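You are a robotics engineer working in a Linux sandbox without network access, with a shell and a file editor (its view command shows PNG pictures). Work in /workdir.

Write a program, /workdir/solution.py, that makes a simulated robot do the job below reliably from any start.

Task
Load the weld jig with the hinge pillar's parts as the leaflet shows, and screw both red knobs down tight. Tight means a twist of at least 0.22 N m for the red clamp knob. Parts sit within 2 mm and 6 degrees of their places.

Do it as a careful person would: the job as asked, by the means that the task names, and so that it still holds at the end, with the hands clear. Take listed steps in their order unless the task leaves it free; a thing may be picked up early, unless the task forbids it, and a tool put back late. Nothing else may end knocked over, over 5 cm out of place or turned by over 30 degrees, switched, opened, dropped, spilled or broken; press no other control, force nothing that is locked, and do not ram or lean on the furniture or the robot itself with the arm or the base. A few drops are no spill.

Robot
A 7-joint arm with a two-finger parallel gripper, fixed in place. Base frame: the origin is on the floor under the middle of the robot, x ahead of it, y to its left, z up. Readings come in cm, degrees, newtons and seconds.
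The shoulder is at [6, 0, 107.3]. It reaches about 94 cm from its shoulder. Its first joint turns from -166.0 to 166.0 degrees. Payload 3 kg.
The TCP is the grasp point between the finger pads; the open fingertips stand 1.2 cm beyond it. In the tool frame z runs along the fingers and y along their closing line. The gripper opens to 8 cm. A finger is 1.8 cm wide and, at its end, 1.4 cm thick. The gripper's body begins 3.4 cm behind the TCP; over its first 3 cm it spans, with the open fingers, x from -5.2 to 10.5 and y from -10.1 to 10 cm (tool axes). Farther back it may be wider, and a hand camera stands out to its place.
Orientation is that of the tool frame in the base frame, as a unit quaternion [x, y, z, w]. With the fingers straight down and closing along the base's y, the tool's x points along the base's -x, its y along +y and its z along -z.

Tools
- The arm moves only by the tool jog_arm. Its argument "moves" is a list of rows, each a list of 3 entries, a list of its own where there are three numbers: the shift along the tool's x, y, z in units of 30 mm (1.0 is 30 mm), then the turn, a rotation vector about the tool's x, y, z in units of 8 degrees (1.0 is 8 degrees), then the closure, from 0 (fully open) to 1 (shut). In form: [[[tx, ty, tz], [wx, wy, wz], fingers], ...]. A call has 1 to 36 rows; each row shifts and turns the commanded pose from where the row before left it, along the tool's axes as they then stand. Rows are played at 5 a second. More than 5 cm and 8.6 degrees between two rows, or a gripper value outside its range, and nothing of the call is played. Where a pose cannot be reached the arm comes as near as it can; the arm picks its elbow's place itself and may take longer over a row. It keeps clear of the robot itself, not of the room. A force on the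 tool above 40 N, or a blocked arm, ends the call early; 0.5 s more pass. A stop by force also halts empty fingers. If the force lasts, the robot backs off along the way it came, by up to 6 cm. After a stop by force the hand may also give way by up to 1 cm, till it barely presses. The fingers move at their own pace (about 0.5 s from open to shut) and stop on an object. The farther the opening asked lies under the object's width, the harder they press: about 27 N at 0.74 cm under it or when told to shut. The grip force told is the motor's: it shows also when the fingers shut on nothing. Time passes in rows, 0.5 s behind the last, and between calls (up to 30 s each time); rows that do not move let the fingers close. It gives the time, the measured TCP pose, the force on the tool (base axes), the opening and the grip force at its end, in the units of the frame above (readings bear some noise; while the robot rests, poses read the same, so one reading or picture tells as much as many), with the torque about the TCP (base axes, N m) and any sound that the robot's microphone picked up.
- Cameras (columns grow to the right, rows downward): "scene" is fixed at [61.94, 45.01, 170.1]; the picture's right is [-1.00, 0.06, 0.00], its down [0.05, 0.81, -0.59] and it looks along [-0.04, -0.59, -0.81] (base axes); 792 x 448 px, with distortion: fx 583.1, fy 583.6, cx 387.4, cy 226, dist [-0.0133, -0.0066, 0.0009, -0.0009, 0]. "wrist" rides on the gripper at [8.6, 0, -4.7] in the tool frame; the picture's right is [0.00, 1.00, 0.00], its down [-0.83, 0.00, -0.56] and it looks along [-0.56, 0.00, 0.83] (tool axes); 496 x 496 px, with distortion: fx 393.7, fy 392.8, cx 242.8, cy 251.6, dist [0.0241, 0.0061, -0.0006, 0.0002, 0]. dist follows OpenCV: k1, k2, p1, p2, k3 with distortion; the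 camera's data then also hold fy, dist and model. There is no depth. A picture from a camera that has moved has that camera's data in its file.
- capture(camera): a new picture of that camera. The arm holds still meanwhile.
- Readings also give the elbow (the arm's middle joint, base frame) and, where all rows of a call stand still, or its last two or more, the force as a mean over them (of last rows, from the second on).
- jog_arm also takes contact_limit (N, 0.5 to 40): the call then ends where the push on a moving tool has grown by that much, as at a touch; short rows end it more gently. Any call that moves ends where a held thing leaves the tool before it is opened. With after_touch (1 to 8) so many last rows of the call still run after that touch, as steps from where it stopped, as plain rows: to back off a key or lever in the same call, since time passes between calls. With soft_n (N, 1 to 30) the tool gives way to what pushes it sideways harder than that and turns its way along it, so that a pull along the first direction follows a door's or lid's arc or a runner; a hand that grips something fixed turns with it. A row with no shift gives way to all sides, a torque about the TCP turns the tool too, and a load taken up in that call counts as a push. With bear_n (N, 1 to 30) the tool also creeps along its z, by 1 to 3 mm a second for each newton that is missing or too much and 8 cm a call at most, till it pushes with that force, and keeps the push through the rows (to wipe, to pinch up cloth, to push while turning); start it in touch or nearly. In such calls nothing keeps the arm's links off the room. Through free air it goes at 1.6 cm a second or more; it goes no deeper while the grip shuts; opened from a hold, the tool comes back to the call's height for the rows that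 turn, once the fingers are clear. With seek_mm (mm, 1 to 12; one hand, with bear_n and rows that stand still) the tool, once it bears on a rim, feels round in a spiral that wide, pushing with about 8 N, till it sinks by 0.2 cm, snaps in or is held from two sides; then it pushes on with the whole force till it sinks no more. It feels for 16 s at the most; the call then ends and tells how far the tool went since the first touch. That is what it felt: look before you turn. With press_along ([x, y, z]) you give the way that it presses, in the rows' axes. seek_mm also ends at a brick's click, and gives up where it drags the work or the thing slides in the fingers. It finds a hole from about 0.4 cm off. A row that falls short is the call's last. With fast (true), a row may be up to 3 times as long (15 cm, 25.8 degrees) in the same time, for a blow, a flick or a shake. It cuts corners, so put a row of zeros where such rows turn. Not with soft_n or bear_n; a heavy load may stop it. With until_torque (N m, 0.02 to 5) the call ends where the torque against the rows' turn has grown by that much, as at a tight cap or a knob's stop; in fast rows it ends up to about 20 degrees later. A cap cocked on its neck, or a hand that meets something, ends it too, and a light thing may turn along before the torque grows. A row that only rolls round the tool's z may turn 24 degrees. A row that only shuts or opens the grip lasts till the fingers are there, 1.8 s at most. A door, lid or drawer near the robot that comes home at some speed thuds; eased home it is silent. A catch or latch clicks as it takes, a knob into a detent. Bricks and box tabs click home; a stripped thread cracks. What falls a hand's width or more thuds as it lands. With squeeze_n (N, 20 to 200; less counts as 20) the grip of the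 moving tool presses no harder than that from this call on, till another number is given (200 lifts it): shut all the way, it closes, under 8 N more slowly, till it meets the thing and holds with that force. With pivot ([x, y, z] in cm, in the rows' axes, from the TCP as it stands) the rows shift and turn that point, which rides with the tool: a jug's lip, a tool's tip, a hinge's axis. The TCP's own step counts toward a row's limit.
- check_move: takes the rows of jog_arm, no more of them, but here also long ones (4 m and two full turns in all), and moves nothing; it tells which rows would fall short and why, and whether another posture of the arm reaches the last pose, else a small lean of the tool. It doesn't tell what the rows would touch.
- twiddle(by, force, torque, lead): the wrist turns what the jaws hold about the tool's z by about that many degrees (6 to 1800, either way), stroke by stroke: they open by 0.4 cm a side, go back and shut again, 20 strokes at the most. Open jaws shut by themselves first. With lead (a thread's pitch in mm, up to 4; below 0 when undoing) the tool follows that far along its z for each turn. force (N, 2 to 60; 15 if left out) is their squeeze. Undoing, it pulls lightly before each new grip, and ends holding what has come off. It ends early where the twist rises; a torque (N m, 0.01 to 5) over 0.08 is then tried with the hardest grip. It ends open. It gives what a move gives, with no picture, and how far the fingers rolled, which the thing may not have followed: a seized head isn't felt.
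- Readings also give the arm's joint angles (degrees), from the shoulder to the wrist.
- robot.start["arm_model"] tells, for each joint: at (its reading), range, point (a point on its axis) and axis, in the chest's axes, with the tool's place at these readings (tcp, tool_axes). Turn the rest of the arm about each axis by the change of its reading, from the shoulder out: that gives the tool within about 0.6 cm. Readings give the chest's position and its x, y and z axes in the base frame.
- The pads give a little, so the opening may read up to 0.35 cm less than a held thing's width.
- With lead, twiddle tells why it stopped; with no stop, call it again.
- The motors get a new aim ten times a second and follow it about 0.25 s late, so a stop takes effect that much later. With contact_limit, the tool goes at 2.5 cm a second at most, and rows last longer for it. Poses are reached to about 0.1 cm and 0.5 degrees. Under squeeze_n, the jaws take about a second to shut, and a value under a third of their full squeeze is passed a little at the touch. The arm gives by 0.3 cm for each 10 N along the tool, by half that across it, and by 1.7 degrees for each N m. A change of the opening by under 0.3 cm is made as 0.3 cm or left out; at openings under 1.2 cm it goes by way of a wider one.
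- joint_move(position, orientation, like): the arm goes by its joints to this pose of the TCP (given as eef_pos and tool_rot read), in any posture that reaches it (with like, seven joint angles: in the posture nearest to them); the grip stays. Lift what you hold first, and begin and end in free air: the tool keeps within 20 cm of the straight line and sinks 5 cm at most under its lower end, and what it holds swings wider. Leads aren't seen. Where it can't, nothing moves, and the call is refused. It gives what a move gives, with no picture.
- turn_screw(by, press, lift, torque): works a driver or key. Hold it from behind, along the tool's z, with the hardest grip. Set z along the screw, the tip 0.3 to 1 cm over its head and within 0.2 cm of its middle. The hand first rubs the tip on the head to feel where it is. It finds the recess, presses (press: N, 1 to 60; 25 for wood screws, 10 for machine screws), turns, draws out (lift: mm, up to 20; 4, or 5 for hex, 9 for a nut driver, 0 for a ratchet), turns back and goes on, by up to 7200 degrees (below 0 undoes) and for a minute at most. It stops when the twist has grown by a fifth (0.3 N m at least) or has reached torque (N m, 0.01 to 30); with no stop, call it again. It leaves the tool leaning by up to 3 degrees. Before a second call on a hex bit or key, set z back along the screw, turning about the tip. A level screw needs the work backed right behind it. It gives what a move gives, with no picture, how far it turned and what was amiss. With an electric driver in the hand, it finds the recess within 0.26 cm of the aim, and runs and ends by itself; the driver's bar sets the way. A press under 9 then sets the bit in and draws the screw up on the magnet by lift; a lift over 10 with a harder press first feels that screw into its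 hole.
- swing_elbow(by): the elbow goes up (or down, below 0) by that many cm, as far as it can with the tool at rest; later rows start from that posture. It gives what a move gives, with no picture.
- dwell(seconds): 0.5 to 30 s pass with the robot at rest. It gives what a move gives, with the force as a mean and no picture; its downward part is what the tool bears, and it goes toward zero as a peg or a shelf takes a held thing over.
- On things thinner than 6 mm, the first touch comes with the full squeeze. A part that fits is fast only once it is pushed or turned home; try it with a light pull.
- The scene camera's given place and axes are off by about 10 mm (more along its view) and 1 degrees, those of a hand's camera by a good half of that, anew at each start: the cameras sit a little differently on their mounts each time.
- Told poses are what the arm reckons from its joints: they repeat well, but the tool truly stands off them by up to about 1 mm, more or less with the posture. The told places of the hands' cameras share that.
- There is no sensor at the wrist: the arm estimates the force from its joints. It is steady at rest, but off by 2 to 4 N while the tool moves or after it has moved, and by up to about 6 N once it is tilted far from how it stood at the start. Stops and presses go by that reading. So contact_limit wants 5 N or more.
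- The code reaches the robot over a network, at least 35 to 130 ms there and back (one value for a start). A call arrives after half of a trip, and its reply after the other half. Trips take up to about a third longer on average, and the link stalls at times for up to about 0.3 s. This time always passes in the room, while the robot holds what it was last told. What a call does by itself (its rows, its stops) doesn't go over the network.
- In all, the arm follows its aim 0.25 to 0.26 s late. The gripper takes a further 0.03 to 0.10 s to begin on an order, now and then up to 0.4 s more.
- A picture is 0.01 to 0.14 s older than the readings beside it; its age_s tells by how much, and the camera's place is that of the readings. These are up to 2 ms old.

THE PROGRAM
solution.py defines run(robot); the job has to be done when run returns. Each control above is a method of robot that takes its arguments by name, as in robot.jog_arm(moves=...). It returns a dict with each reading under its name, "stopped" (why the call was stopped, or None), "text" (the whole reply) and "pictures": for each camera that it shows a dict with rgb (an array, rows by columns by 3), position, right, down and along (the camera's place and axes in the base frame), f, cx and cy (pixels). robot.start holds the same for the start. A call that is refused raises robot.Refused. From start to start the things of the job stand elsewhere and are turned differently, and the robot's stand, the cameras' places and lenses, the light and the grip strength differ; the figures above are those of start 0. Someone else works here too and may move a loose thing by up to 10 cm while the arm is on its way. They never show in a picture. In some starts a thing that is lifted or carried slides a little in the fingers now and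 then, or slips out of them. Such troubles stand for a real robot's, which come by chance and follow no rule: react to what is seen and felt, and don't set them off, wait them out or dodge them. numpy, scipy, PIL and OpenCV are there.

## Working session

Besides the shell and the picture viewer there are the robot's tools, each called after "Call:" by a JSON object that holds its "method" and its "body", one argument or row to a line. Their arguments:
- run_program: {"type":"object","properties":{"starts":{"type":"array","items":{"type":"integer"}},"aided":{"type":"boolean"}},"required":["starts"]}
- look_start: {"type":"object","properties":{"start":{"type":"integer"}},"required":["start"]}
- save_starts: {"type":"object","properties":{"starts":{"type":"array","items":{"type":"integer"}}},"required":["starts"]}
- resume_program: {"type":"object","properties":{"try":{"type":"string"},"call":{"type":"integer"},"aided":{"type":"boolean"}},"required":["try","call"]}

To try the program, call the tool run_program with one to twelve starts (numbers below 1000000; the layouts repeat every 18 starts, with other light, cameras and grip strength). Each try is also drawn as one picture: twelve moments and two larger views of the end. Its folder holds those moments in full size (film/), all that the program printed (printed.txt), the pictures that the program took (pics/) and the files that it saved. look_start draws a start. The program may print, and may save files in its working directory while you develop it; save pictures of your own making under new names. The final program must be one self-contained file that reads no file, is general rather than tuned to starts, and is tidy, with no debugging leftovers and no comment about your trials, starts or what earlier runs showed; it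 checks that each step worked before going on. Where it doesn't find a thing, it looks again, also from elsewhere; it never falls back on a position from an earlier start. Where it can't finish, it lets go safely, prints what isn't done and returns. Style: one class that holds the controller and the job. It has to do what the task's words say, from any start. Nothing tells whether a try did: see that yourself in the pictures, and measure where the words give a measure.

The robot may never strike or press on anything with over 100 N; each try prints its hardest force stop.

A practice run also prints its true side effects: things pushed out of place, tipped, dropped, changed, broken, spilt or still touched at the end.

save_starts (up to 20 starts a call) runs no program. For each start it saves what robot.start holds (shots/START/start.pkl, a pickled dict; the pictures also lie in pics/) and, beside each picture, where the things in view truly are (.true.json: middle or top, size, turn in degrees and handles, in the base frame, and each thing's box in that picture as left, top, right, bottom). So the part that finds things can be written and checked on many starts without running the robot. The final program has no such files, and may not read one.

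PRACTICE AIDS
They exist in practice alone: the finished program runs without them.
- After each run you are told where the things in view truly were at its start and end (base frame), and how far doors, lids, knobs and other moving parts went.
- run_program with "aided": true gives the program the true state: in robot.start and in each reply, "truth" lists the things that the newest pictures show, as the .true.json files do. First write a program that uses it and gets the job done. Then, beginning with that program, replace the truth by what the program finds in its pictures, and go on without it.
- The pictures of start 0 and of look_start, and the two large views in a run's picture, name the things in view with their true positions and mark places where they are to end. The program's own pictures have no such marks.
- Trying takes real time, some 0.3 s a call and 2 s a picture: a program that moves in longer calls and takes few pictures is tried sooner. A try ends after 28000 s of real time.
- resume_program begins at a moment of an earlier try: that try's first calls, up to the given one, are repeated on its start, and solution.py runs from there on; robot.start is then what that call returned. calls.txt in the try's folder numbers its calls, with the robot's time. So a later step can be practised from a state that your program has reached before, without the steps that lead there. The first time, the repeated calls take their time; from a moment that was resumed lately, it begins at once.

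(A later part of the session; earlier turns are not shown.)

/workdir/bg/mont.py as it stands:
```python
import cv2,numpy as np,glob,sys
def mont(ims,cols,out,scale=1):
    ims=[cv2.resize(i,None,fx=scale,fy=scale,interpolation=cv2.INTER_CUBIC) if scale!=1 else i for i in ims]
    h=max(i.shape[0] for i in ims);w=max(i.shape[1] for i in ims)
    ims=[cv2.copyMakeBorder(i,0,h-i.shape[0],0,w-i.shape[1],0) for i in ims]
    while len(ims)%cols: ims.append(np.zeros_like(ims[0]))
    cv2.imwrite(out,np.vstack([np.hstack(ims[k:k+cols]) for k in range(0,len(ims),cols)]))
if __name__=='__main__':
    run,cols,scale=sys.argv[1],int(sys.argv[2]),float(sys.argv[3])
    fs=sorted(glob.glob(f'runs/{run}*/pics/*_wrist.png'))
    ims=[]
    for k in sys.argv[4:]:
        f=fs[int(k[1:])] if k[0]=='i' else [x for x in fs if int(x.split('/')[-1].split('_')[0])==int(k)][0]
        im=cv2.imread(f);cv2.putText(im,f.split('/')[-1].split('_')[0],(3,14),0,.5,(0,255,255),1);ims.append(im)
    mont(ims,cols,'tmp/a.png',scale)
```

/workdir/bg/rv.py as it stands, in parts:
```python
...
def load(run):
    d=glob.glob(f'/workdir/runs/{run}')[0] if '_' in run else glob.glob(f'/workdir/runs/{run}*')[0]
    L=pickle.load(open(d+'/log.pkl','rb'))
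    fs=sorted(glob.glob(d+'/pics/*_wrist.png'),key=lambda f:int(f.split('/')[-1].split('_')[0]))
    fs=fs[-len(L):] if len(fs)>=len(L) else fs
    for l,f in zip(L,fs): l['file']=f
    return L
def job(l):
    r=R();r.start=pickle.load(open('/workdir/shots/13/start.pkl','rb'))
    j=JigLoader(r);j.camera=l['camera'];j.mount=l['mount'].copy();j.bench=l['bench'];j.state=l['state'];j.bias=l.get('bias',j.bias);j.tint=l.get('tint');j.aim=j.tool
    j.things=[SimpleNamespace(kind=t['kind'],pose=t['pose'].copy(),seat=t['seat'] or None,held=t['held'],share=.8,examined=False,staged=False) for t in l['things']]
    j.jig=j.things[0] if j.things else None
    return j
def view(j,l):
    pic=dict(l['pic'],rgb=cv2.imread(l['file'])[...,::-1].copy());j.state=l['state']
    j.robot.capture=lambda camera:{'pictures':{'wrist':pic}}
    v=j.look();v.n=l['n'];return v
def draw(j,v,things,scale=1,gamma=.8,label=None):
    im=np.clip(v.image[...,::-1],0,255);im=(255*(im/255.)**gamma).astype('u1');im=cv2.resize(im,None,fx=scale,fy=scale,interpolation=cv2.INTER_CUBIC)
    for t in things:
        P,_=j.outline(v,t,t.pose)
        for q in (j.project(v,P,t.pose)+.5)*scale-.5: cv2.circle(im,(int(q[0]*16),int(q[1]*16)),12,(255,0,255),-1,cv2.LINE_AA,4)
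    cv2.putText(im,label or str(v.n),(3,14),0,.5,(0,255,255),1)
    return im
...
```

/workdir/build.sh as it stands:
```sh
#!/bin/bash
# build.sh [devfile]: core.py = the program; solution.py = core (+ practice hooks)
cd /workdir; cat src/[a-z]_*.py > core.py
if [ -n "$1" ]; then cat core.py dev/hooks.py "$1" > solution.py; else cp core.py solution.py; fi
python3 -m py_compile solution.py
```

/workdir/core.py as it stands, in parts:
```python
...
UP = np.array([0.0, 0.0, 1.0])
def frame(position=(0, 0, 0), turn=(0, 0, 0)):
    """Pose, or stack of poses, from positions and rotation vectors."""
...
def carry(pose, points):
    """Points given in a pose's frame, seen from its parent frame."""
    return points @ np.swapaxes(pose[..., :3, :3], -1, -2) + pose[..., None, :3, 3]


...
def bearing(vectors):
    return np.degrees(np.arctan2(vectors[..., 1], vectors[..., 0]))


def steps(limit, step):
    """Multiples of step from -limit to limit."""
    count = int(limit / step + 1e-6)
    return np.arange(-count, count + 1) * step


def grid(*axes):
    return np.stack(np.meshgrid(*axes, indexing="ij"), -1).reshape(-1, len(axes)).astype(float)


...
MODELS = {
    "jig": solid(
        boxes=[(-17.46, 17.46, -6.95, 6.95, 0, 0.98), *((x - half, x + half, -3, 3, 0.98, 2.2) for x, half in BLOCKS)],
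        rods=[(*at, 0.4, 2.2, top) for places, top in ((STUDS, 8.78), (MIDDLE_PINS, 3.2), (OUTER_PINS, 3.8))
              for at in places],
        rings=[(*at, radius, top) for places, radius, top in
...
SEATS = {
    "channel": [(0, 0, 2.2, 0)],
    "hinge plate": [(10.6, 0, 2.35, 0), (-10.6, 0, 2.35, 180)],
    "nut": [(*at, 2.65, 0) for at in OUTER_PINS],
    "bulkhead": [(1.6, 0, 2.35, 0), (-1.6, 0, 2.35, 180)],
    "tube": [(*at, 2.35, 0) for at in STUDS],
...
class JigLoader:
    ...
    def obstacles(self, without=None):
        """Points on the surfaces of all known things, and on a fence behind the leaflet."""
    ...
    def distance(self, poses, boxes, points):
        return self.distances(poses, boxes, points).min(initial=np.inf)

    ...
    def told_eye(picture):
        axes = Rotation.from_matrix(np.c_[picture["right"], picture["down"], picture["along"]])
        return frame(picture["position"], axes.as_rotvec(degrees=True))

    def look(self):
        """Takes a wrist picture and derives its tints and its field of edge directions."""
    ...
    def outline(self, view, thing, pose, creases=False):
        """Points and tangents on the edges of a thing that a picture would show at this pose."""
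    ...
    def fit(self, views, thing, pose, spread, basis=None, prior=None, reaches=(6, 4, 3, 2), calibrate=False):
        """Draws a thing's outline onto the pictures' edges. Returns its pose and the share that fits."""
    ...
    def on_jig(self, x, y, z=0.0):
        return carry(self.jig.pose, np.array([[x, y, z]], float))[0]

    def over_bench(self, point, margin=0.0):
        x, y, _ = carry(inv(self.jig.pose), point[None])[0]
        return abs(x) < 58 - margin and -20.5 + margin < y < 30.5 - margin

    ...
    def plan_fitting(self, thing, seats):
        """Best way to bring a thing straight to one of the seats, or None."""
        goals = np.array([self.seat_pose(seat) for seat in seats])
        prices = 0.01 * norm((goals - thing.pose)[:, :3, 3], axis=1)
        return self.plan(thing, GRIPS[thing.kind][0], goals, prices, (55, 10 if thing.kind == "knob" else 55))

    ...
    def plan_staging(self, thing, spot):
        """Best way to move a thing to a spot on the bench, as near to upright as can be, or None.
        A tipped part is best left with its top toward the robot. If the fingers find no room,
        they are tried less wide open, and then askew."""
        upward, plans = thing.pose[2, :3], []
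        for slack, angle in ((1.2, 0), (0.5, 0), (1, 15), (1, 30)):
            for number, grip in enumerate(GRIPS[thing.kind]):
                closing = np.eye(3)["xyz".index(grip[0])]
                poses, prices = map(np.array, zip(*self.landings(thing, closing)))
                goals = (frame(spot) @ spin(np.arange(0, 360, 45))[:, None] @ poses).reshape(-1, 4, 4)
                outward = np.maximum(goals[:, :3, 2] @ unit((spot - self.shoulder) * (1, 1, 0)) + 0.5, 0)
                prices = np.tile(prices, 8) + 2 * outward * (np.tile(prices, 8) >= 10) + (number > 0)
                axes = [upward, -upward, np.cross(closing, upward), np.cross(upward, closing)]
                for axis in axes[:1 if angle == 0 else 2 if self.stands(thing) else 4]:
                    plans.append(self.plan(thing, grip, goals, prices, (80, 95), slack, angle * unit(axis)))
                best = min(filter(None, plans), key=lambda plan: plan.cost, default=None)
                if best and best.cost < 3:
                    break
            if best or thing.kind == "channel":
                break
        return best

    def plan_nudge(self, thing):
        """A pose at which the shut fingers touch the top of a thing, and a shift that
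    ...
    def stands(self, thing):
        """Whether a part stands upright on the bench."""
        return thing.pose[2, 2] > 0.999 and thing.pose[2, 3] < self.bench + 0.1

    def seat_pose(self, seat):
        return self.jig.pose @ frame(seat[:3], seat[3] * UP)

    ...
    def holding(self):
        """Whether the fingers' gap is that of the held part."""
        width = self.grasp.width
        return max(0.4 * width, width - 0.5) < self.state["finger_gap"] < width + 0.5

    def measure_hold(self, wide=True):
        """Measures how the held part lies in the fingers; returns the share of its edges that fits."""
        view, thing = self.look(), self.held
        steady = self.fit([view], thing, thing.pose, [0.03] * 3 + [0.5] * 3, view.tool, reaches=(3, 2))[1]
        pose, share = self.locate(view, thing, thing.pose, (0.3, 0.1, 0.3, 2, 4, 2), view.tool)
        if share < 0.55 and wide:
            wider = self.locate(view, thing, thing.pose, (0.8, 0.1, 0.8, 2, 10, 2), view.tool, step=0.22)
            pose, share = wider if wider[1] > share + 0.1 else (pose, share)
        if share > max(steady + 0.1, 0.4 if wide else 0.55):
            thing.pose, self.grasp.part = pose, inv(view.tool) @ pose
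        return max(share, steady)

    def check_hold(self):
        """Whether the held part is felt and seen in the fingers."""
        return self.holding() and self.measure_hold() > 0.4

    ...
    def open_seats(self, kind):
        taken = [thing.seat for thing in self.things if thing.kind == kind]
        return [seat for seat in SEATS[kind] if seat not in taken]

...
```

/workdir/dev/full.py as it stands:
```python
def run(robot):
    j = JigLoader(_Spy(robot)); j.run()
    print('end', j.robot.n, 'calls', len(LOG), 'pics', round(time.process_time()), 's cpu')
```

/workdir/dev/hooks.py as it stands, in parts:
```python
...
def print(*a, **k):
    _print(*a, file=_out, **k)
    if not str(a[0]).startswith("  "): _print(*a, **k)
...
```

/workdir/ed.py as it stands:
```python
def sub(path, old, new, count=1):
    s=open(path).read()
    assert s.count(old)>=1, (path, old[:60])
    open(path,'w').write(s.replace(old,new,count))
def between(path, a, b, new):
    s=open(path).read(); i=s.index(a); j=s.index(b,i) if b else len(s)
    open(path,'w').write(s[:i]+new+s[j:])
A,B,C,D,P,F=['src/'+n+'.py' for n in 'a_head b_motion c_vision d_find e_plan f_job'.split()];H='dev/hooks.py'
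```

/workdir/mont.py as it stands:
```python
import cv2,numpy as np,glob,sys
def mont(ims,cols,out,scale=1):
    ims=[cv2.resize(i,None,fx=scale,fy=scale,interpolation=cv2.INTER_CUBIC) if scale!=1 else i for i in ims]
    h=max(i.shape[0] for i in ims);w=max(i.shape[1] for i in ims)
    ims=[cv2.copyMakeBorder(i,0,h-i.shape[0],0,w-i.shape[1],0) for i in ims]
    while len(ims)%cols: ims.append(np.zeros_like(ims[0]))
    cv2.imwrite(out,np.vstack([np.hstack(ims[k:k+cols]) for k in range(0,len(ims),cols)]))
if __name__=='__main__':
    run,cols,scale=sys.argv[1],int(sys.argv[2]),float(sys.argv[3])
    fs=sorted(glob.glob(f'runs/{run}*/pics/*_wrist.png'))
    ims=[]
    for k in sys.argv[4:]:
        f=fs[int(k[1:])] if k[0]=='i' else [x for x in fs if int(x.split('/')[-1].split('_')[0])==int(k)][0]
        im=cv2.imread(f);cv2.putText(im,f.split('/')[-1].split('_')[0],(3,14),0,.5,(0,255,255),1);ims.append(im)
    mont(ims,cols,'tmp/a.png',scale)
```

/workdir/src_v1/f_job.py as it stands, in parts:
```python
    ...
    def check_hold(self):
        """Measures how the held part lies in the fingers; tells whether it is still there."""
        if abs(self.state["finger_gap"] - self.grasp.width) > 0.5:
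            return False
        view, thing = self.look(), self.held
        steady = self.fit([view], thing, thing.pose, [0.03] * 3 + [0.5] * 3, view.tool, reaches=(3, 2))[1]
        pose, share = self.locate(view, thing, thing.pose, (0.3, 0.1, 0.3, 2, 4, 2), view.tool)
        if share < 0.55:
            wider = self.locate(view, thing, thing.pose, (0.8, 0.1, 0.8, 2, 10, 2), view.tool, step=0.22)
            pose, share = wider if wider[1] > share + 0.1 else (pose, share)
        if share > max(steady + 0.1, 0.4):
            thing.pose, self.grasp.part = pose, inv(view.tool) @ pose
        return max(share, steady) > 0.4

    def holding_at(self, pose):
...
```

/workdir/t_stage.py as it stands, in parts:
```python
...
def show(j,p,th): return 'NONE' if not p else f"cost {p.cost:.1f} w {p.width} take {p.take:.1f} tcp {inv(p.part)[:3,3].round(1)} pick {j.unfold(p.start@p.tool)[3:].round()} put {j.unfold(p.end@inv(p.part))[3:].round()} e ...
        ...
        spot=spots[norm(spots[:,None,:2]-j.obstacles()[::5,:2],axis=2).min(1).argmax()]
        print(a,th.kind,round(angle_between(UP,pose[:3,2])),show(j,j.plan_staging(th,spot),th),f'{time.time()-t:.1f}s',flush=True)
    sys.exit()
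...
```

```bash
cd /workdir && python3 - <<'E'
from rv import *
import matplotlib
E
python3 - <<'E'
import json,glob
f=sorted(glob.glob('/workdir/shots/3/pics/*.true.json'))
print(f)
for x in f:
    t=json.load(open(x)); t=t if isinstance(t,list) else t.get('things')
    for y in t: print({k:v for k,v in y.items() if k in('name','centre','yaw','size','top')})
    print()
E
```

```text
['/workdir/shots/3/pics/000_scene.true.json', '/workdir/shots/3/pics/000_wrist.true.json']
{'name': 'long pillar channel', 'centre': [26.7, 59.2, 75.5], 'size': [29.0, 10.4, 3.0], 'yaw': 51.0}
{'name': 'black hinge plate', 'centre': [79.2, -3.9, 75.1], 'size': [5.7, 6.2, 2.2], 'yaw': 6.0}
{'name': 'crush tube', 'centre': [50.0, 17.0, 76.1], 'size': [1.8, 1.8, 4.2], 'yaw': 164.0}
{'name': 'yellow clamp bridge', 'centre': [58.0, 54.9, 75.3], 'size': [2.2, 10.0, 2.6], 'yaw': -110.0}
{'name': 'black hinge plate', 'centre': [76.5, 28.9, 75.1], 'size': [5.7, 6.2, 2.2], 'yaw': -30.0}
{'name': 'brown bulkhead', 'centre': [10.4, 63.7, 75.3], 'size': [2.7, 6.8, 2.6], 'yaw': -121.0}
{'name': 'crush tube', 'centre': [40.8, 31.4, 76.1], 'size': [1.8, 1.8, 4.2], 'yaw': 0.0}
{'name': 'yellow clamp bridge', 'centre': [86.9, 31.9, 75.3], 'size': [2.2, 10.0, 2.6], 'yaw': -133.0}
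{'name': 'round weld nut', 'centre': [37.8, 75.2, 74.6], 'size': [2.2, 2.2, 1.3], 'yaw': 109.0}
{'name': 'round weld nut', 'centre': [69.5, 40.8, 74.6], 'size': [2.2, 2.2, 1.3], 'yaw': -146.0}
{'name': 'round weld nut', 'centre': [41.7, 60.3, 74.6], 'size': [2.2, 2.2, 1.3], 'yaw': 172.0}
{'name': 'round weld nut', 'centre': [66.1, 43.0, 74.6], 'size': [2.2, 2.2, 1.3], 'yaw': -129.0}
{'name': 'short closing plate', 'centre': [69.4, 15.8, 75.3], 'size': [15.6, 10.4, 2.6], 'yaw': 55.0}
{'name': 'black saddle bracket', 'centre': [82.4, 8.4, 74.8], 'size': [3.4, 8.4, 1.6], 'yaw': -116.0}
{'name': 'red clamp knob', 'centre': [57.0, 8.7, 75.2], 'size': [3.4, 3.4, 2.4], 'yaw': -163.0}
{'name': 'red clamp knob', 'centre': [88.6, 21.9, 75.2], 'size': [3.4, 3.4, 2.4], 'yaw': 87.0}

{'name': 'long pillar channel', 'centre': [26.7, 59.2, 75.5], 'size': [29.0, 10.4, 3.0], 'yaw': 51.0}
{'name': 'black hinge plate', 'centre': [79.2, -3.9, 75.1], 'size': [5.7, 6.2, 2.2], 'yaw': 6.0}
{'name': 'crush tube', 'centre': [50.0, 17.0, 76.1], 'size': [1.8, 1.8, 4.2], 'yaw': 164.0}
{'name': 'yellow clamp bridge', 'centre': [58.0, 54.9, 75.3], 'size': [2.2, 10.0, 2.6], 'yaw': -110.0}
{'name': 'black hinge plate', 'centre': [76.5, 28.9, 75.1], 'size': [5.7, 6.2, 2.2], 'yaw': -30.0}
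{'name': 'brown bulkhead', 'centre': [10.4, 63.7, 75.3], 'size': [2.7, 6.8, 2.6], 'yaw': -121.0}
{'name': 'crush tube', 'centre': [40.8, 31.4, 76.1], 'size': [1.8, 1.8, 4.2], 'yaw': 0.0}
{'name': 'yellow clamp bridge', 'centre': [86.9, 31.9, 75.3], 'size': [2.2, 10.0, 2.6], 'yaw': -133.0}
{'name': 'round weld nut', 'centre': [37.8, 75.2, 74.6], 'size': [2.2, 2.2, 1.3], 'yaw': 109.0}
{'name': 'round weld nut', 'centre': [69.5, 40.8, 74.6], 'size': [2.2, 2.2, 1.3], 'yaw': -146.0}
{'name': 'round weld nut', 'centre': [41.7, 60.3, 74.6], 'size': [2.2, 2.2, 1.3], 'yaw': 172.0}
{'name': 'round weld nut', 'centre': [66.1, 43.0, 74.6], 'size': [2.2, 2.2, 1.3], 'yaw': -129.0}
{'name': 'short closing plate', 'centre': [69.4, 15.8, 75.3], 'size': [15.6, 10.4, 2.6], 'yaw': 55.0}
{'name': 'black saddle bracket', 'centre': [82.4, 8.4, 74.8], 'size': [3.4, 8.4, 1.6], 'yaw': -116.0}
{'name': 'red clamp knob', 'centre': [57.0, 8.7, 75.2], 'size': [3.4, 3.4, 2.4], 'yaw': -163.0}
{'name': 'red clamp knob', 'centre': [88.6, 21.9, 75.2], 'size': [3.4, 3.4, 2.4], 'yaw': 87.0}
Traceback (most recent call last):
  File "<stdin>", line 2, in <module>
ModuleNotFoundError: No module named 'matplotlib'
```

```bash
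cd /workdir && grep -n -E "plan bulkhead|check_hold|pick bulkhead|locate bulkhead" runs/019_start108/verbose.txt | grep -i -E "bulkhead" | cut -c1-200 | head -50
```

```text
351:  plan bulkhead r 86.2 NONE [0.3s]
355:  plan bulkhead r 86.2 cost 3.94 w 6.8 tcp [ 1.7  -0.    2.35] pick [195.   7. -21.] put [270.  22.   0.] tilt 0->0 [0.5s]
360:  locate bulkhead share 0.85 moved [ 0.16  0.08  0.   -0.    0.   -0.26] jig-frame [-48.32   0.43  -0.     0.    -0.   -25.9 ] truth-est [-0.09 -0.08  0.09] yaw -0.1 tilt 0 [0.1s]
370:  locate bulkhead share 0.13 moved [ 0.14  0.04  0.07 -0.3   0.4  -0.11] jig-frame [-48.29   0.39   2.83  -0.38  -0.37 -25.45] truth-est [-0.05 -0.08  0.26] yaw -0.6 tilt 0 [0.0s]
371:  locate bulkhead share 0.13 moved [ 0.16  0.04  0.12 -0.18  0.18 -0.17] jig-frame [-48.29   0.39   2.77  -0.2   -0.18 -25.43] truth-est [-0.04 -0.08  0.32] yaw -0.6 tilt 0 [0.0s]
372:  check_hold False #185 bulkhead [0.1s]
383:  pick bulkhead False #191 [0.4s]
397:  plan bulkhead r 86.2 NONE [0.3s]
401:  plan bulkhead r 86.2 cost 4.08 w 6.8 tcp [1.5  0.   2.35] pick [194.   7. -21.] put [270.  22.   0.] tilt 0->0 [0.6s]
406:  locate bulkhead share 0.88 moved [ 0.13  0.03  0.   -0.    0.   -0.05] jig-frame [-48.26   0.43  -0.     0.    -0.   -26.05] truth-est [-0.04 -0.14  0.09] yaw 0.1 tilt 0 [0.1s]
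416:  locate bulkhead share 0.00 moved [ 0.  0.  0. -0. -0.  0.] jig-frame [-48.26   0.43   2.98   0.13   0.05 -26.03] truth-est [-0.04 -0.03  0.11] yaw 0.0 tilt 0 [0.0s]
417:  locate bulkhead share 0.12 moved [ 0.24  0.05  0.34 -0.54  0.11  0.01] jig-frame [-48.2    0.35   2.58  -0.39   0.05 -25.83] truth-est [ 0.05 -0.04  0.51] yaw -0.2 tilt 0 [0.0s]
418:  check_hold False #210 bulkhead [0.1s]
429:  pick bulkhead False #216 [0.3s]
443:  plan bulkhead r 86.1 NONE [0.4s]
447:  plan bulkhead r 86.1 cost 3.96 w 6.8 tcp [ 1.5 -0.   2.5] pick [194.   7. -21.] put [270.  22.   0.] tilt 0->0 [0.7s]
452:  locate bulkhead share 0.93 moved [ 0.05 -0.   -0.    0.   -0.    0.23] jig-frame [-48.16   0.34   0.1   -0.34  -0.09 -25.96] truth-est [ 0.08 -0.03 -0.01] yaw -0.0 tilt 0 [0.1s]
462:  locate bulkhead share 0.93 moved [ 0.    0.03  0.1  -0.05  1.8  -0.18] jig-frame [-48.19   0.44   3.05  -0.44  -2.06 -25.66] truth-est [-0.05 -0.1   0.04] yaw -0.3 tilt 0 [0.1s]
463:  check_hold True #235 bulkhead [0.2s]
464:  pick bulkhead True #235 [0.4s]
468:  locate bulkhead share 0.93 moved [ 0.    0.03  0.1  -0.08  1.61 -0.17] jig-frame [-28.62 -10.54   2.84   0.77  -1.16  44.97] truth-est [ 0.07 -0.14  0.05] yaw -1.0 tilt 1 [0.1s]
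479:  plan bulkhead r 64.3 cost 2.15 w 0.2 tcp [1.4  2.5  2.65] pick [180.   0.   7.] put [166.   5.   5.] tilt 0->0 [0.6s]
485:  locate bulkhead share 0.81 moved [ 0.09 -0.02 -0.    0.    0.   -0.68] jig-frame [-28.59 -10.46  -0.    -0.    -0.    44.32] truth-est [ 0.02 -0.13  0.09] yaw -0.3 tilt 0 [0.1s]
495:  locate bulkhead share 0.79 moved [ 0.    0.06 -0.01 -0.28  0.46 -0.19] jig-frame [-28.68 -10.43   2.95  -0.25   0.27  44.4 ] truth-est [ 0.04 -0.06  0.14] yaw -0.4 tilt 0 [0.1s]
496:  check_hold True #253 bulkhead [0.2s]
497:  pick bulkhead True #253 [0.4s]
501:  locate bulkhead share 0.75 moved [ 0.04  0.03 -0.11  0.11  0.39  0.01] jig-frame [ 1.55  0.04  6.34 -0.22  0.04 -0.01] truth-est [ 0.01 -0.04  0.05] yaw 0.0 tilt 0 [0.1s]
502:  check_hold True #255 bulkhead [0.2s]
512:  locate bulkhead share 0.83 moved [-0.03  0.07 -0.   -0.52 -0.17  0.01] jig-frame [ 1.55  0.05  2.43  0.14  0.22 -0.15] truth-est [ 0.01 -0.03  0.16] yaw 0.1 tilt 0 [0.1s]
519:  locate bulkhead share 0.73 moved [ 0.    0.03  0.05 -0.23 -0.32 -0.03] jig-frame [ 1.57 -0.02  2.4   0.39  0.07 -0.03] truth-est [ 0.08 -0.06  0.09] yaw 0.0 tilt 0 [0.1s]
521:  plan bulkhead r 78.1 cost 1.89 w 0.2 tcp [ 1.4 -2.   2.2] pick [306. -11. -10.] put [160.  11.  11.] tilt 0->0 [0.5s]
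527:  locate bulkhead share 0.80 moved [-0.06 -0.02 -0.   -0.   -0.   -0.07] jig-frame [-40.76  -3.53  -0.     0.    -0.    -5.01] truth-est [ 0.13 -0.09  0.09] yaw 0.0 tilt 0 [0.1s]
537:  locate bulkhead share 0.81 moved [-0.01  0.02  0.03  0.6  -0.22  0.24] jig-frame [-40.77  -3.57   2.94  -0.32   0.64  -5.12] truth-est [ 0.16 -0.11  0.15] yaw 0.1 tilt 0 [0.1s]
538:  check_hold True #274 bulkhead [0.2s]
539:  pick bulkhead True #274 [0.4s]
543:  locate bulkhead share 0.71 moved [ 0.    0.02 -0.    0.26 -0.25  0.11] jig-frame [  -1.58    0.01    6.02    0.12    0.42 -179.72] truth-est [ 0.02 -0.09  0.07] yaw -0.3 tilt 0 [0.1s]
544:  check_hold True #276 bulkhead [0.2s]
554:  locate bulkhead share 0.79 moved [ 0.    0.02  0.01  0.42 -0.47  0.09] jig-frame [ -1.62   0.06   2.44  -0.87  -0.3  179.86] truth-est [0.05 0.01 0.15] yaw 0.1 tilt 0 [0.1s]
561:  locate bulkhead share 0.75 moved [ 0.09 -0.04  0.12 -0.41 -0.99 -0.04] jig-frame [ -1.64   0.09   2.47   0.65  -1.55 179.95] truth-est [0.03 0.03 0.02] yaw 0.0 tilt 0 [0.1s]
```

```bash
cd /workdir && cat > t_c.py <<'E'
from rv import *
L=load('019_start108');ims=[]
for n in (185,210,235):
    l=[l for l in L if l['n']==n][0];j=job(l);v=view(j,l);th=[t for t in j.things if t.held][0]
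    P,_=j.outline(v,th,th.pose);print(n,len(P),l['state']['finger_gap'],v.gap)
    ims.append(draw(j,v,[th],1))
mont(ims,3,'tmp/a.png')
E
python3 t_c.py
```

```text
185 4 6.75 6.75
210 2 6.75 6.75
235 44 6.75 6.75
```

View /workdir/tmp/a.png

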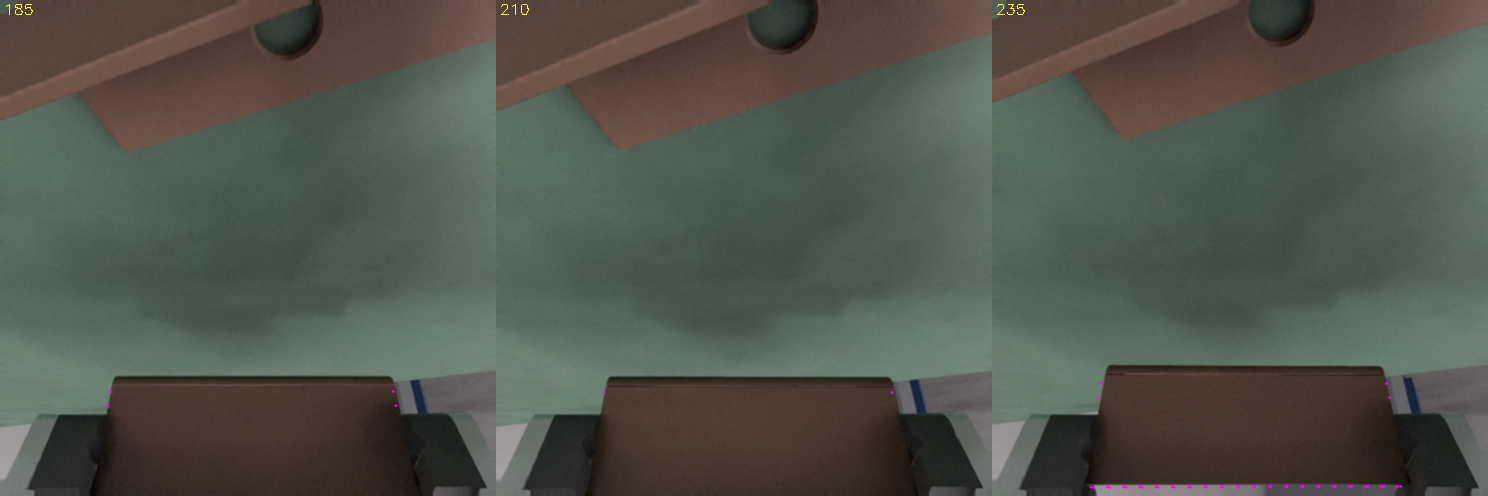

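```bash
cd /workdir && cat > t_c.py <<'E'
from rv import *
import collections
N=collections.defaultdict(list)
for run in sorted(glob.glob('runs/019_*'))+sorted(glob.glob('runs/018_*')):
    L=load(run.split('/')[-1])
    for l in L:
        if l['tag'][0]=='measure_hold' and l['tag'][1]=='check_hold':
            j=job(l);th=[t for t in j.things if t.held][0]
            pic=l['pic'];eye=j.told_eye(pic)
            v=SimpleNamespace(eye=eye,tool=eye@inv(j.camera),gap=l['state']['finger_gap'],lens=np.array([[pic["f"], 0, pic["cx"]], [0, pic["fy"], pic["cy"]], [0, 0, 1.0]]),field=np.zeros((496,496)))
            N[th.kind,round(v.gap*2)/2].append(len(j.outline(v,th,th.pose)[0]))
for k,v in sorted(N.items()): print(k,len(v),sorted(v)[:6])
E
python3 t_c.py
```

```text
('bridge', 2.0) 54 [23, 57, 57, 60, 63, 63]
('bridge', 2.5) 21 [81, 86, 88, 88, 88, 88]
('bulkhead', 0.0) 54 [35, 38, 38, 38, 40, 42]
('bulkhead', 6.5) 2 [65, 115]
('bulkhead', 7.0) 7 [2, 4, 44, 65, 67, 75]
('channel', 4.5) 26 [64, 64, 75, 75, 84, 84]
('closing plate', 4.5) 26 [87, 87, 95, 95, 97, 97]
('hinge plate', 0.0) 10 [113, 113, 124, 139, 139, 139]
('hinge plate', 0.5) 46 [100, 107, 107, 110, 110, 111]
('knob', 3.0) 2 [73, 113]
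('knob', 3.5) 57 [51, 51, 59, 59, 65, 69]
('nut', 1.0) 1 [48]
('nut', 1.5) 104 [42, 42, 57, 57, 61, 61]
('nut', 2.0) 4 [93, 93, 98, 99]
('saddle', 3.5) 2 [47, 62]
('saddle', 5.0) 28 [72, 72, 77, 77, 81, 83]
('tube', 1.5) 39 [33, 34, 35, 36, 36, 36]
('tube', 2.0) 23 [37, 45, 45, 60, 64, 64]
```

```bash
cd /workdir && python3 - <<'E'
from ed import *
sub(F,'''        """Measures how the held part lies in the fingers; returns the share of its edges that fits."""
        view, thing = self.look(), self.held
''','''        """Measures how the held part lies in the fingers; tells whether those of its edges that are in sight fit."""
        view, thing = self.look(), self.held
        if len(self.outline(view, thing, thing.pose)[0]) < 20:
            return True
''')
sub(F,"        return max(share, steady)\n","        return max(share, steady) > 0.4\n")
sub(F,"self.holding() and self.measure_hold() > 0.4","self.holding() and self.measure_hold()")
sub(P,"axes[:1 if angle == 0 else 2 if self.stands(thing) else 4]","axes if angle else axes[:1]")
E
./build.sh dev/full.py; python3 t_stage.py 019_start111:377
cat > t_plan.py <<'E'
"""random far placements: is there a plan?"""
from rv import *
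from t_stage import show
import time
seed=int(sys.argv[1]);rng=np.random.default_rng(seed);count=int(sys.argv[2]);r0,r1=map(float,sys.argv[3:5])
runs=[r.split('/')[-1] for r in sorted(glob.glob('runs/019_*'))]
Ls={r:[l for l in load(r) if l['tag'][0]=='pick'][0] for r in runs}
kinds=sys.argv[5:] or list(SEATS)
done=0
while done<count:
    run=runs[rng.integers(len(runs))];j=job(Ls[run]);kind=kinds[rng.integers(len(kinds))];m=MODELS[kind]
    order=list(SEATS);k=order.index(kind)
    keep=[t for t in j.things if t.kind not in SEATS or order.index(t.kind)>=k]
    mine=[t for t in keep if t.kind==kind];keep=[t for t in keep if t is not mine[0]]
    for e in order[:k]:
        for s in SEATS[e]: keep.append(SimpleNamespace(kind=e,pose=j.seat_pose(s),seat=s))
    j.things=keep
    for _ in range(3000):
        c=j.on_jig(rng.uniform(-56,56),rng.uniform(-19,22))
        r=norm((c-j.shoulder)[:2])
        if not r0<r<r1: continue
        p=frame(c,rng.uniform(0,360)*UP)@frame(-m.middle*(1,1,0))
        hull=carry(p,m.hull)
        if not all(j.over_bench(h,1) for h in hull[::3]): continue
        cl=j.obstacles();cl=cl[cl[:,2]<j.bench+9]
        if j.distance(p,m.bounds[None]+[[0,0],[0,0],[-1,9]],cl)>2.5: break
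    else: continue
    done+=1
    th=SimpleNamespace(kind=kind,pose=p,seat=None,staged=False);j.things.append(th);t=time.time()
    pl=j.plan_fitting(th,j.open_seats(kind));how='fit'
    if not pl or pl.cost>7:
        spots=carry(j.jig.pose,grid(steps(44,2),steps(12,2)+2,[0]));spots=spots[np.abs(norm((spots-j.shoulder)[:,:2],axis=1)-56)<14]
        spot=spots[norm(spots[:,None,:2]-j.obstacles()[::5,:2],axis=2).min(1).argmax()]
        first=pl;pl=j.plan_staging(th,spot);how='stage'+(f'(fit {first.cost:.1f})' if first else '')
        if not pl: how+=' nudge '+('NONE' if not j.plan_nudge(th) else 'ok')
    J=carry(inv(j.jig.pose),c[None])[0]
    print(run[-3:],kind,f"r{r:.1f} a{(bearing(p[:3,0])-bearing(c-j.shoulder)+90)%180-90:.0f} J{J[:2].round()}",how,show(j,pl,th).split(' end')[0],f'{time.time()-t:.1f}s',flush=True)
E
(OMP_NUM_THREADS=1 timeout 560 python3 t_plan.py 1 150 80 90 > tmp/p1.txt &  OMP_NUM_THREADS=1 timeout 560 python3 t_plan.py 2 150 80 90 > tmp/p2.txt; wait); cat tmp/p1.txt tmp/p2.txt | wc -l;  cat tmp/p1.txt tmp/p2.txt | grep -c stage; cat tmp/p1.txt tmp/p2.txt | grep NONE | sort -k2,3
```

```text
019_start111:377 bridge 0 cost 4.7 w 2.2 take 4.2 tcp [-0.  -3.   2.6] pick [290.  -5. -26.] put [186. -22.   0.] end tilt 0 side -180 fall 0.0 rss 221 1.9s
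300
103
117 channel r85.0 a55 J[-40.  16.] stage nudge NONE NONE 0.6s
112 channel r86.9 a52 J[-34.  22.] stage nudge NONE NONE 0.6s
108 channel r87.8 a35 J[-39.  12.] stage nudge NONE NONE 0.6s
108 channel r88.9 a18 J[-40.  13.] stage nudge NONE NONE 0.6s
113 channel r88.9 a25 J[-41.  16.] stage nudge NONE NONE 0.6s
116 channel r89.3 a48 J[-38.  21.] stage nudge NONE NONE 0.5s
113 channel r89.5 a26 J[-42.  17.] stage nudge NONE NONE 0.6s
116 channel r89.7 a41 J[-38.  21.] stage nudge NONE NONE 0.6s
111 closing plate r88.9 a-72 J[-48.  17.] stage nudge NONE NONE 1.2s
116 closing plate r89.9 a-83 J[-41.  19.] stage nudge NONE NONE 1.2s
117 closing plate r87.4 a83 J[-36.  21.] stage nudge NONE NONE 1.2s
108 hinge plate r89.2 a-17 J[-34.  18.] stage nudge NONE NONE 8.0s
116 hinge plate r87.9 a-33 J[-53.   4.] stage nudge NONE NONE 6.7s
117 hinge plate r87.5 a-6 J[-41.  19.] stage nudge NONE NONE 6.4s
117 hinge plate r88.2 a-48 J[53. 20.] stage nudge NONE NONE 6.3s
111 knob r89.7 a-17 J[-48.  18.] stage nudge NONE NONE 1.0s
108 knob r89.8 a40 J[-29.  21.] stage nudge NONE NONE 1.1s
116 knob r89.8 a82 J[-42.  18.] stage nudge NONE NONE 1.0s
108 nut r88.1 a27 J[-25.  22.] stage nudge NONE NONE 1.2s
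116 nut r88.9 a65 J[-37.  21.] stage nudge NONE NONE 1.1s
112 nut r89.6 a58 J[-43.  18.] stage nudge NONE NONE 1.1s
117 nut r89.9 a51 J[-48.  17.] stage nudge NONE NONE 1.2s
112 nut r90.0 a-55 J[-42.  19.] stage nudge NONE NONE 1.2s
```

```bash
cd /workdir && (OMP_NUM_THREADS=1 timeout 280 python3 t_plan.py 3 70 74 86 channel > tmp/p1.txt &  OMP_NUM_THREADS=1 timeout 280 python3 t_plan.py 4 70 76 88 "closing plate" > tmp/p2.txt; wait); sort -k3,3 tmp/p1.txt | cut -c1-110 | awk 'NR%2==0 || /NONE|stage/'; grep -E "NONE" tmp/p2.txt; grep -c stage tmp/p2.txt; python3 - <<'E'
import json,glob,numpy as np
for s in range(18):
    t=json.load(open(f'/workdir/shots/{s}/pics/000_scene.true.json')); t=t if isinstance(t,list) else t.get('things')
    o=[]
    for x in t:
        if x['name'] in('long pillar channel','short closing plate'):
            d=np.array(x['centre'][:2])-(6,0);o.append(f"{x['name'][:4]} r{np.hypot(*d):.0f} a{(x['yaw']-np.degrees(np.arctan2(d[1],d[0]))+90)%180-90:.0f}")
    print(s,o,end='; ')
E
```

```text
116 channel r74.0 a-32 J[-30.   7.] fit cost 0.8 w 4.6 take 2.6 tcp [0.  0.  2.8] pick [148.   0.   0.] put [2
112 channel r74.3 a-58 J[-38.   2.] fit cost 1.0 w 4.6 take 2.6 tcp [0.  0.  2.8] pick [122.   0.  -0.] put [2
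116 channel r74.4 a-45 J[-28.   9.] fit cost 0.9 w 4.6 take 2.6 tcp [0.  0.  2.8] pick [135.   0.   0.] put [2
113 channel r74.5 a-10 J[-32.   5.] fit cost 0.7 w 4.6 take 2.6 tcp [0.  0.  2.8] pick [170.   0.   0.] put [2
108 channel r74.7 a-52 J[-29.   3.] fit cost 0.8 w 4.6 take 2.6 tcp [0.  0.  2.8] pick [128.   0.  -0.] put [2
112 channel r74.8 a-47 J[-36.   4.] fit cost 1.0 w 4.6 take 2.6 tcp [0.  0.  2.8] pick [133.   0.  -0.] put [2
116 channel r75.1 a-47 J[-27.  11.] fit cost 0.9 w 4.6 take 2.6 tcp [0.  0.  2.8] pick [133.   0.   0.] put [2
117 channel r75.2 a-49 J[-34.   8.] fit cost 0.9 w 4.6 take 2.6 tcp [0.  0.  2.8] pick [131.   0.   0.] put [2
117 channel r75.4 a-33 J[-33.   9.] fit cost 0.8 w 4.6 take 2.6 tcp [0.  0.  2.8] pick [147.   0.   0.] put [2
112 channel r75.6 a-47 J[-36.   6.] fit cost 1.0 w 4.6 take 2.6 tcp [0.  0.  2.8] pick [133.   0.  -0.] put [2
108 channel r76.0 a82 J[41. 17.] fit cost 1.1 w 4.6 take 2.6 tcp [0.  0.  2.8] pick [262.   0.   0.] put [252.
112 channel r76.4 a-43 J[-31.  11.] fit cost 0.9 w 4.6 take 2.6 tcp [0.  0.  2.8] pick [137.   0.  -0.] put [2
116 channel r76.7 a-37 J[-31.  10.] fit cost 0.9 w 4.6 take 2.6 tcp [0.  0.  2.8] pick [143.   0.   0.] put [2
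112 channel r76.9 a-27 J[-37.   6.] fit cost 0.9 w 4.6 take 2.6 tcp [0.  0.  2.8] pick [153.   0.   0.] put [2
117 channel r77.1 a-41 J[-34.  11.] fit cost 0.9 w 4.6 take 2.6 tcp [0.  0.  2.8] pick [139.   0.   0.] put [2
108 channel r77.4 a-73 J[42. 18.] fit cost 1.1 w 4.6 take 2.6 tcp [0.  0.  2.8] pick [107.  -0.  -0.] put [252
116 channel r77.8 a-24 J[-31.  12.] fit cost 0.9 w 4.6 take 2.6 tcp [0.2 0.  2.8] pick [156.   0.   0.] put [2
116 channel r78.0 a-22 J[-29.  13.] fit cost 1.0 w 4.6 take 2.6 tcp [0.2 0.  2.8] pick [158.   0.   0.] put [2
108 channel r78.3 a-74 J[40. 20.] fit cost 1.3 w 4.6 take 2.6 tcp [-0.   0.   2.6] pick [106.  -5.   5.] put [
116 channel r78.4 a-33 J[-30.  13.] fit cost 1.1 w 4.6 take 2.6 tcp [-0.   0.   2.6] pick [147.   6.  -5.] put
113 channel r78.8 a-25 J[-33.  10.] fit cost 1.0 w 4.6 take 2.6 tcp [-0.   0.   2.6] pick [155.   6.  -4.] put
111 channel r79.5 a17 J[-41.  10.] fit cost 1.1 w 4.6 take 2.6 tcp [-0.   0.   2.6] pick [197.   7.   0.] put 
113 channel r80.6 a0 J[-35.  11.] fit cost 1.2 w 4.6 take 2.6 tcp [0.2 0.  2.7] pick [180.   7.  -1.] put [259
111 channel r81.1 a16 J[-42.  11.] fit cost 1.5 w 4.6 take 2.6 tcp [0.2 0.  2.7] pick [196.  15.   0.] put [27
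112 channel r81.3 a14 J[-39.  10.] fit cost 1.5 w 4.6 take 2.6 tcp [0.2 0.  2.7] pick [194.  13.  -8.] put [25
112 channel r81.5 a10 J[-37.  13.] fit cost 1.4 w 4.6 take 2.6 tcp [0.2 0.  2.7] pick [190.  12.  -9.] put [25
112 channel r82.1 a79 J[-33.  17.] stage nudge NONE NONE 0.7s
112 channel r82.3 a-46 J[-37.  14.] fit cost 2.3 w 4.6 take 2.6 tcp [0.4 0.  3. ] pick [134.  -2. -22.] put [2
108 channel r82.6 a-29 J[-33.  10.] fit cost 1.9 w 4.6 take 2.6 tcp [0.2 0.  2.7] pick [151.  -9. -12.] put [2
113 channel r83.1 a10 J[-36.  13.] fit cost 1.8 w 4.6 take 2.6 tcp [0.2 0.  2.7] pick [190.  15.   0.] put [25
113 channel r83.5 a-2 J[-36.  13.] fit cost 2.1 w 4.6 take 2.6 tcp [0.2 0.  2.7] pick [178.  15.  -3.] put [25
108 channel r83.9 a-16 J[-33.  12.] fit cost 2.1 w 4.6 take 2.6 tcp [0.4 0.  3. ] pick [164.  -9. -21.] put [2
112 channel r84.6 a-2 J[-39.  15.] fit cost 2.3 w 4.6 take 2.6 tcp [0.4 0.  3. ] pick [178.  15. -17.] put [25
112 channel r84.6 a55 J[-31.  21.] stage cost 5.0 w 4.6 take 2.6 tcp [1.  0.  2.7] pick [236.  30.   0.] put [
112 channel r85.0 a-19 J[-42.  12.] fit cost 2.8 w 4.6 take 2.6 tcp [0.4 0.  3. ] pick [160.   9. -20.] put [2
108 channel r85.9 a2 J[-36.  12.] fit cost 3.0 w 4.6 take 2.6 tcp [0.4 0.  3. ] pick [182.  -2. -22.] put [253
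108 closing plate r86.0 a-86 J[-42.   7.] stage nudge NONE NONE 1.2s
108 closing plate r86.3 a-88 J[-41.   8.] stage nudge NONE NONE 1.3s
112 closing plate r86.2 a-89 J[-45.  12.] stage nudge NONE NONE 1.2s
111 closing plate r87.2 a84 J[-42.  18.] stage nudge NONE NONE 1.3s
13
0 ['long r72 a-41', 'shor r49 a-49']; 1 ['long r56 a-12', 'shor r58 a51']; 2 ['long r77 a-41', 'shor r51 a17']; 3 ['long r63 a-20', 'shor r65 a41']; 4 ['long r74 a-36', 'shor r35 a-61']; 5 ['long r68 a-33', 'shor r48 a-34']; 6 ['long r68 a-38', 'shor r41 a-42']; 7 ['long r67 a-45', 'shor r56 a14']; 8 ['long r69 a-41', 'shor r49 a14']; 9 ['long r73 a-22', 'shor r47 a41']; 10 ['long r68 a-44', 'shor r59 a-85']; 11 ['long r73 a-28', 'shor r61 a-5']; 12 ['long r63 a-44', 'shor r48 a20']; 13 ['long r58 a-40', 'shor r54 a49']; 14 ['long r80 a-49', 'shor r66 a14']; 15 ['long r56 a-60', 'shor r42 a-57']; 16 ['long r61 a-34', 'shor r45 a6']; 17 ['long r62 a-32', 'shor r53 a36']; 
```

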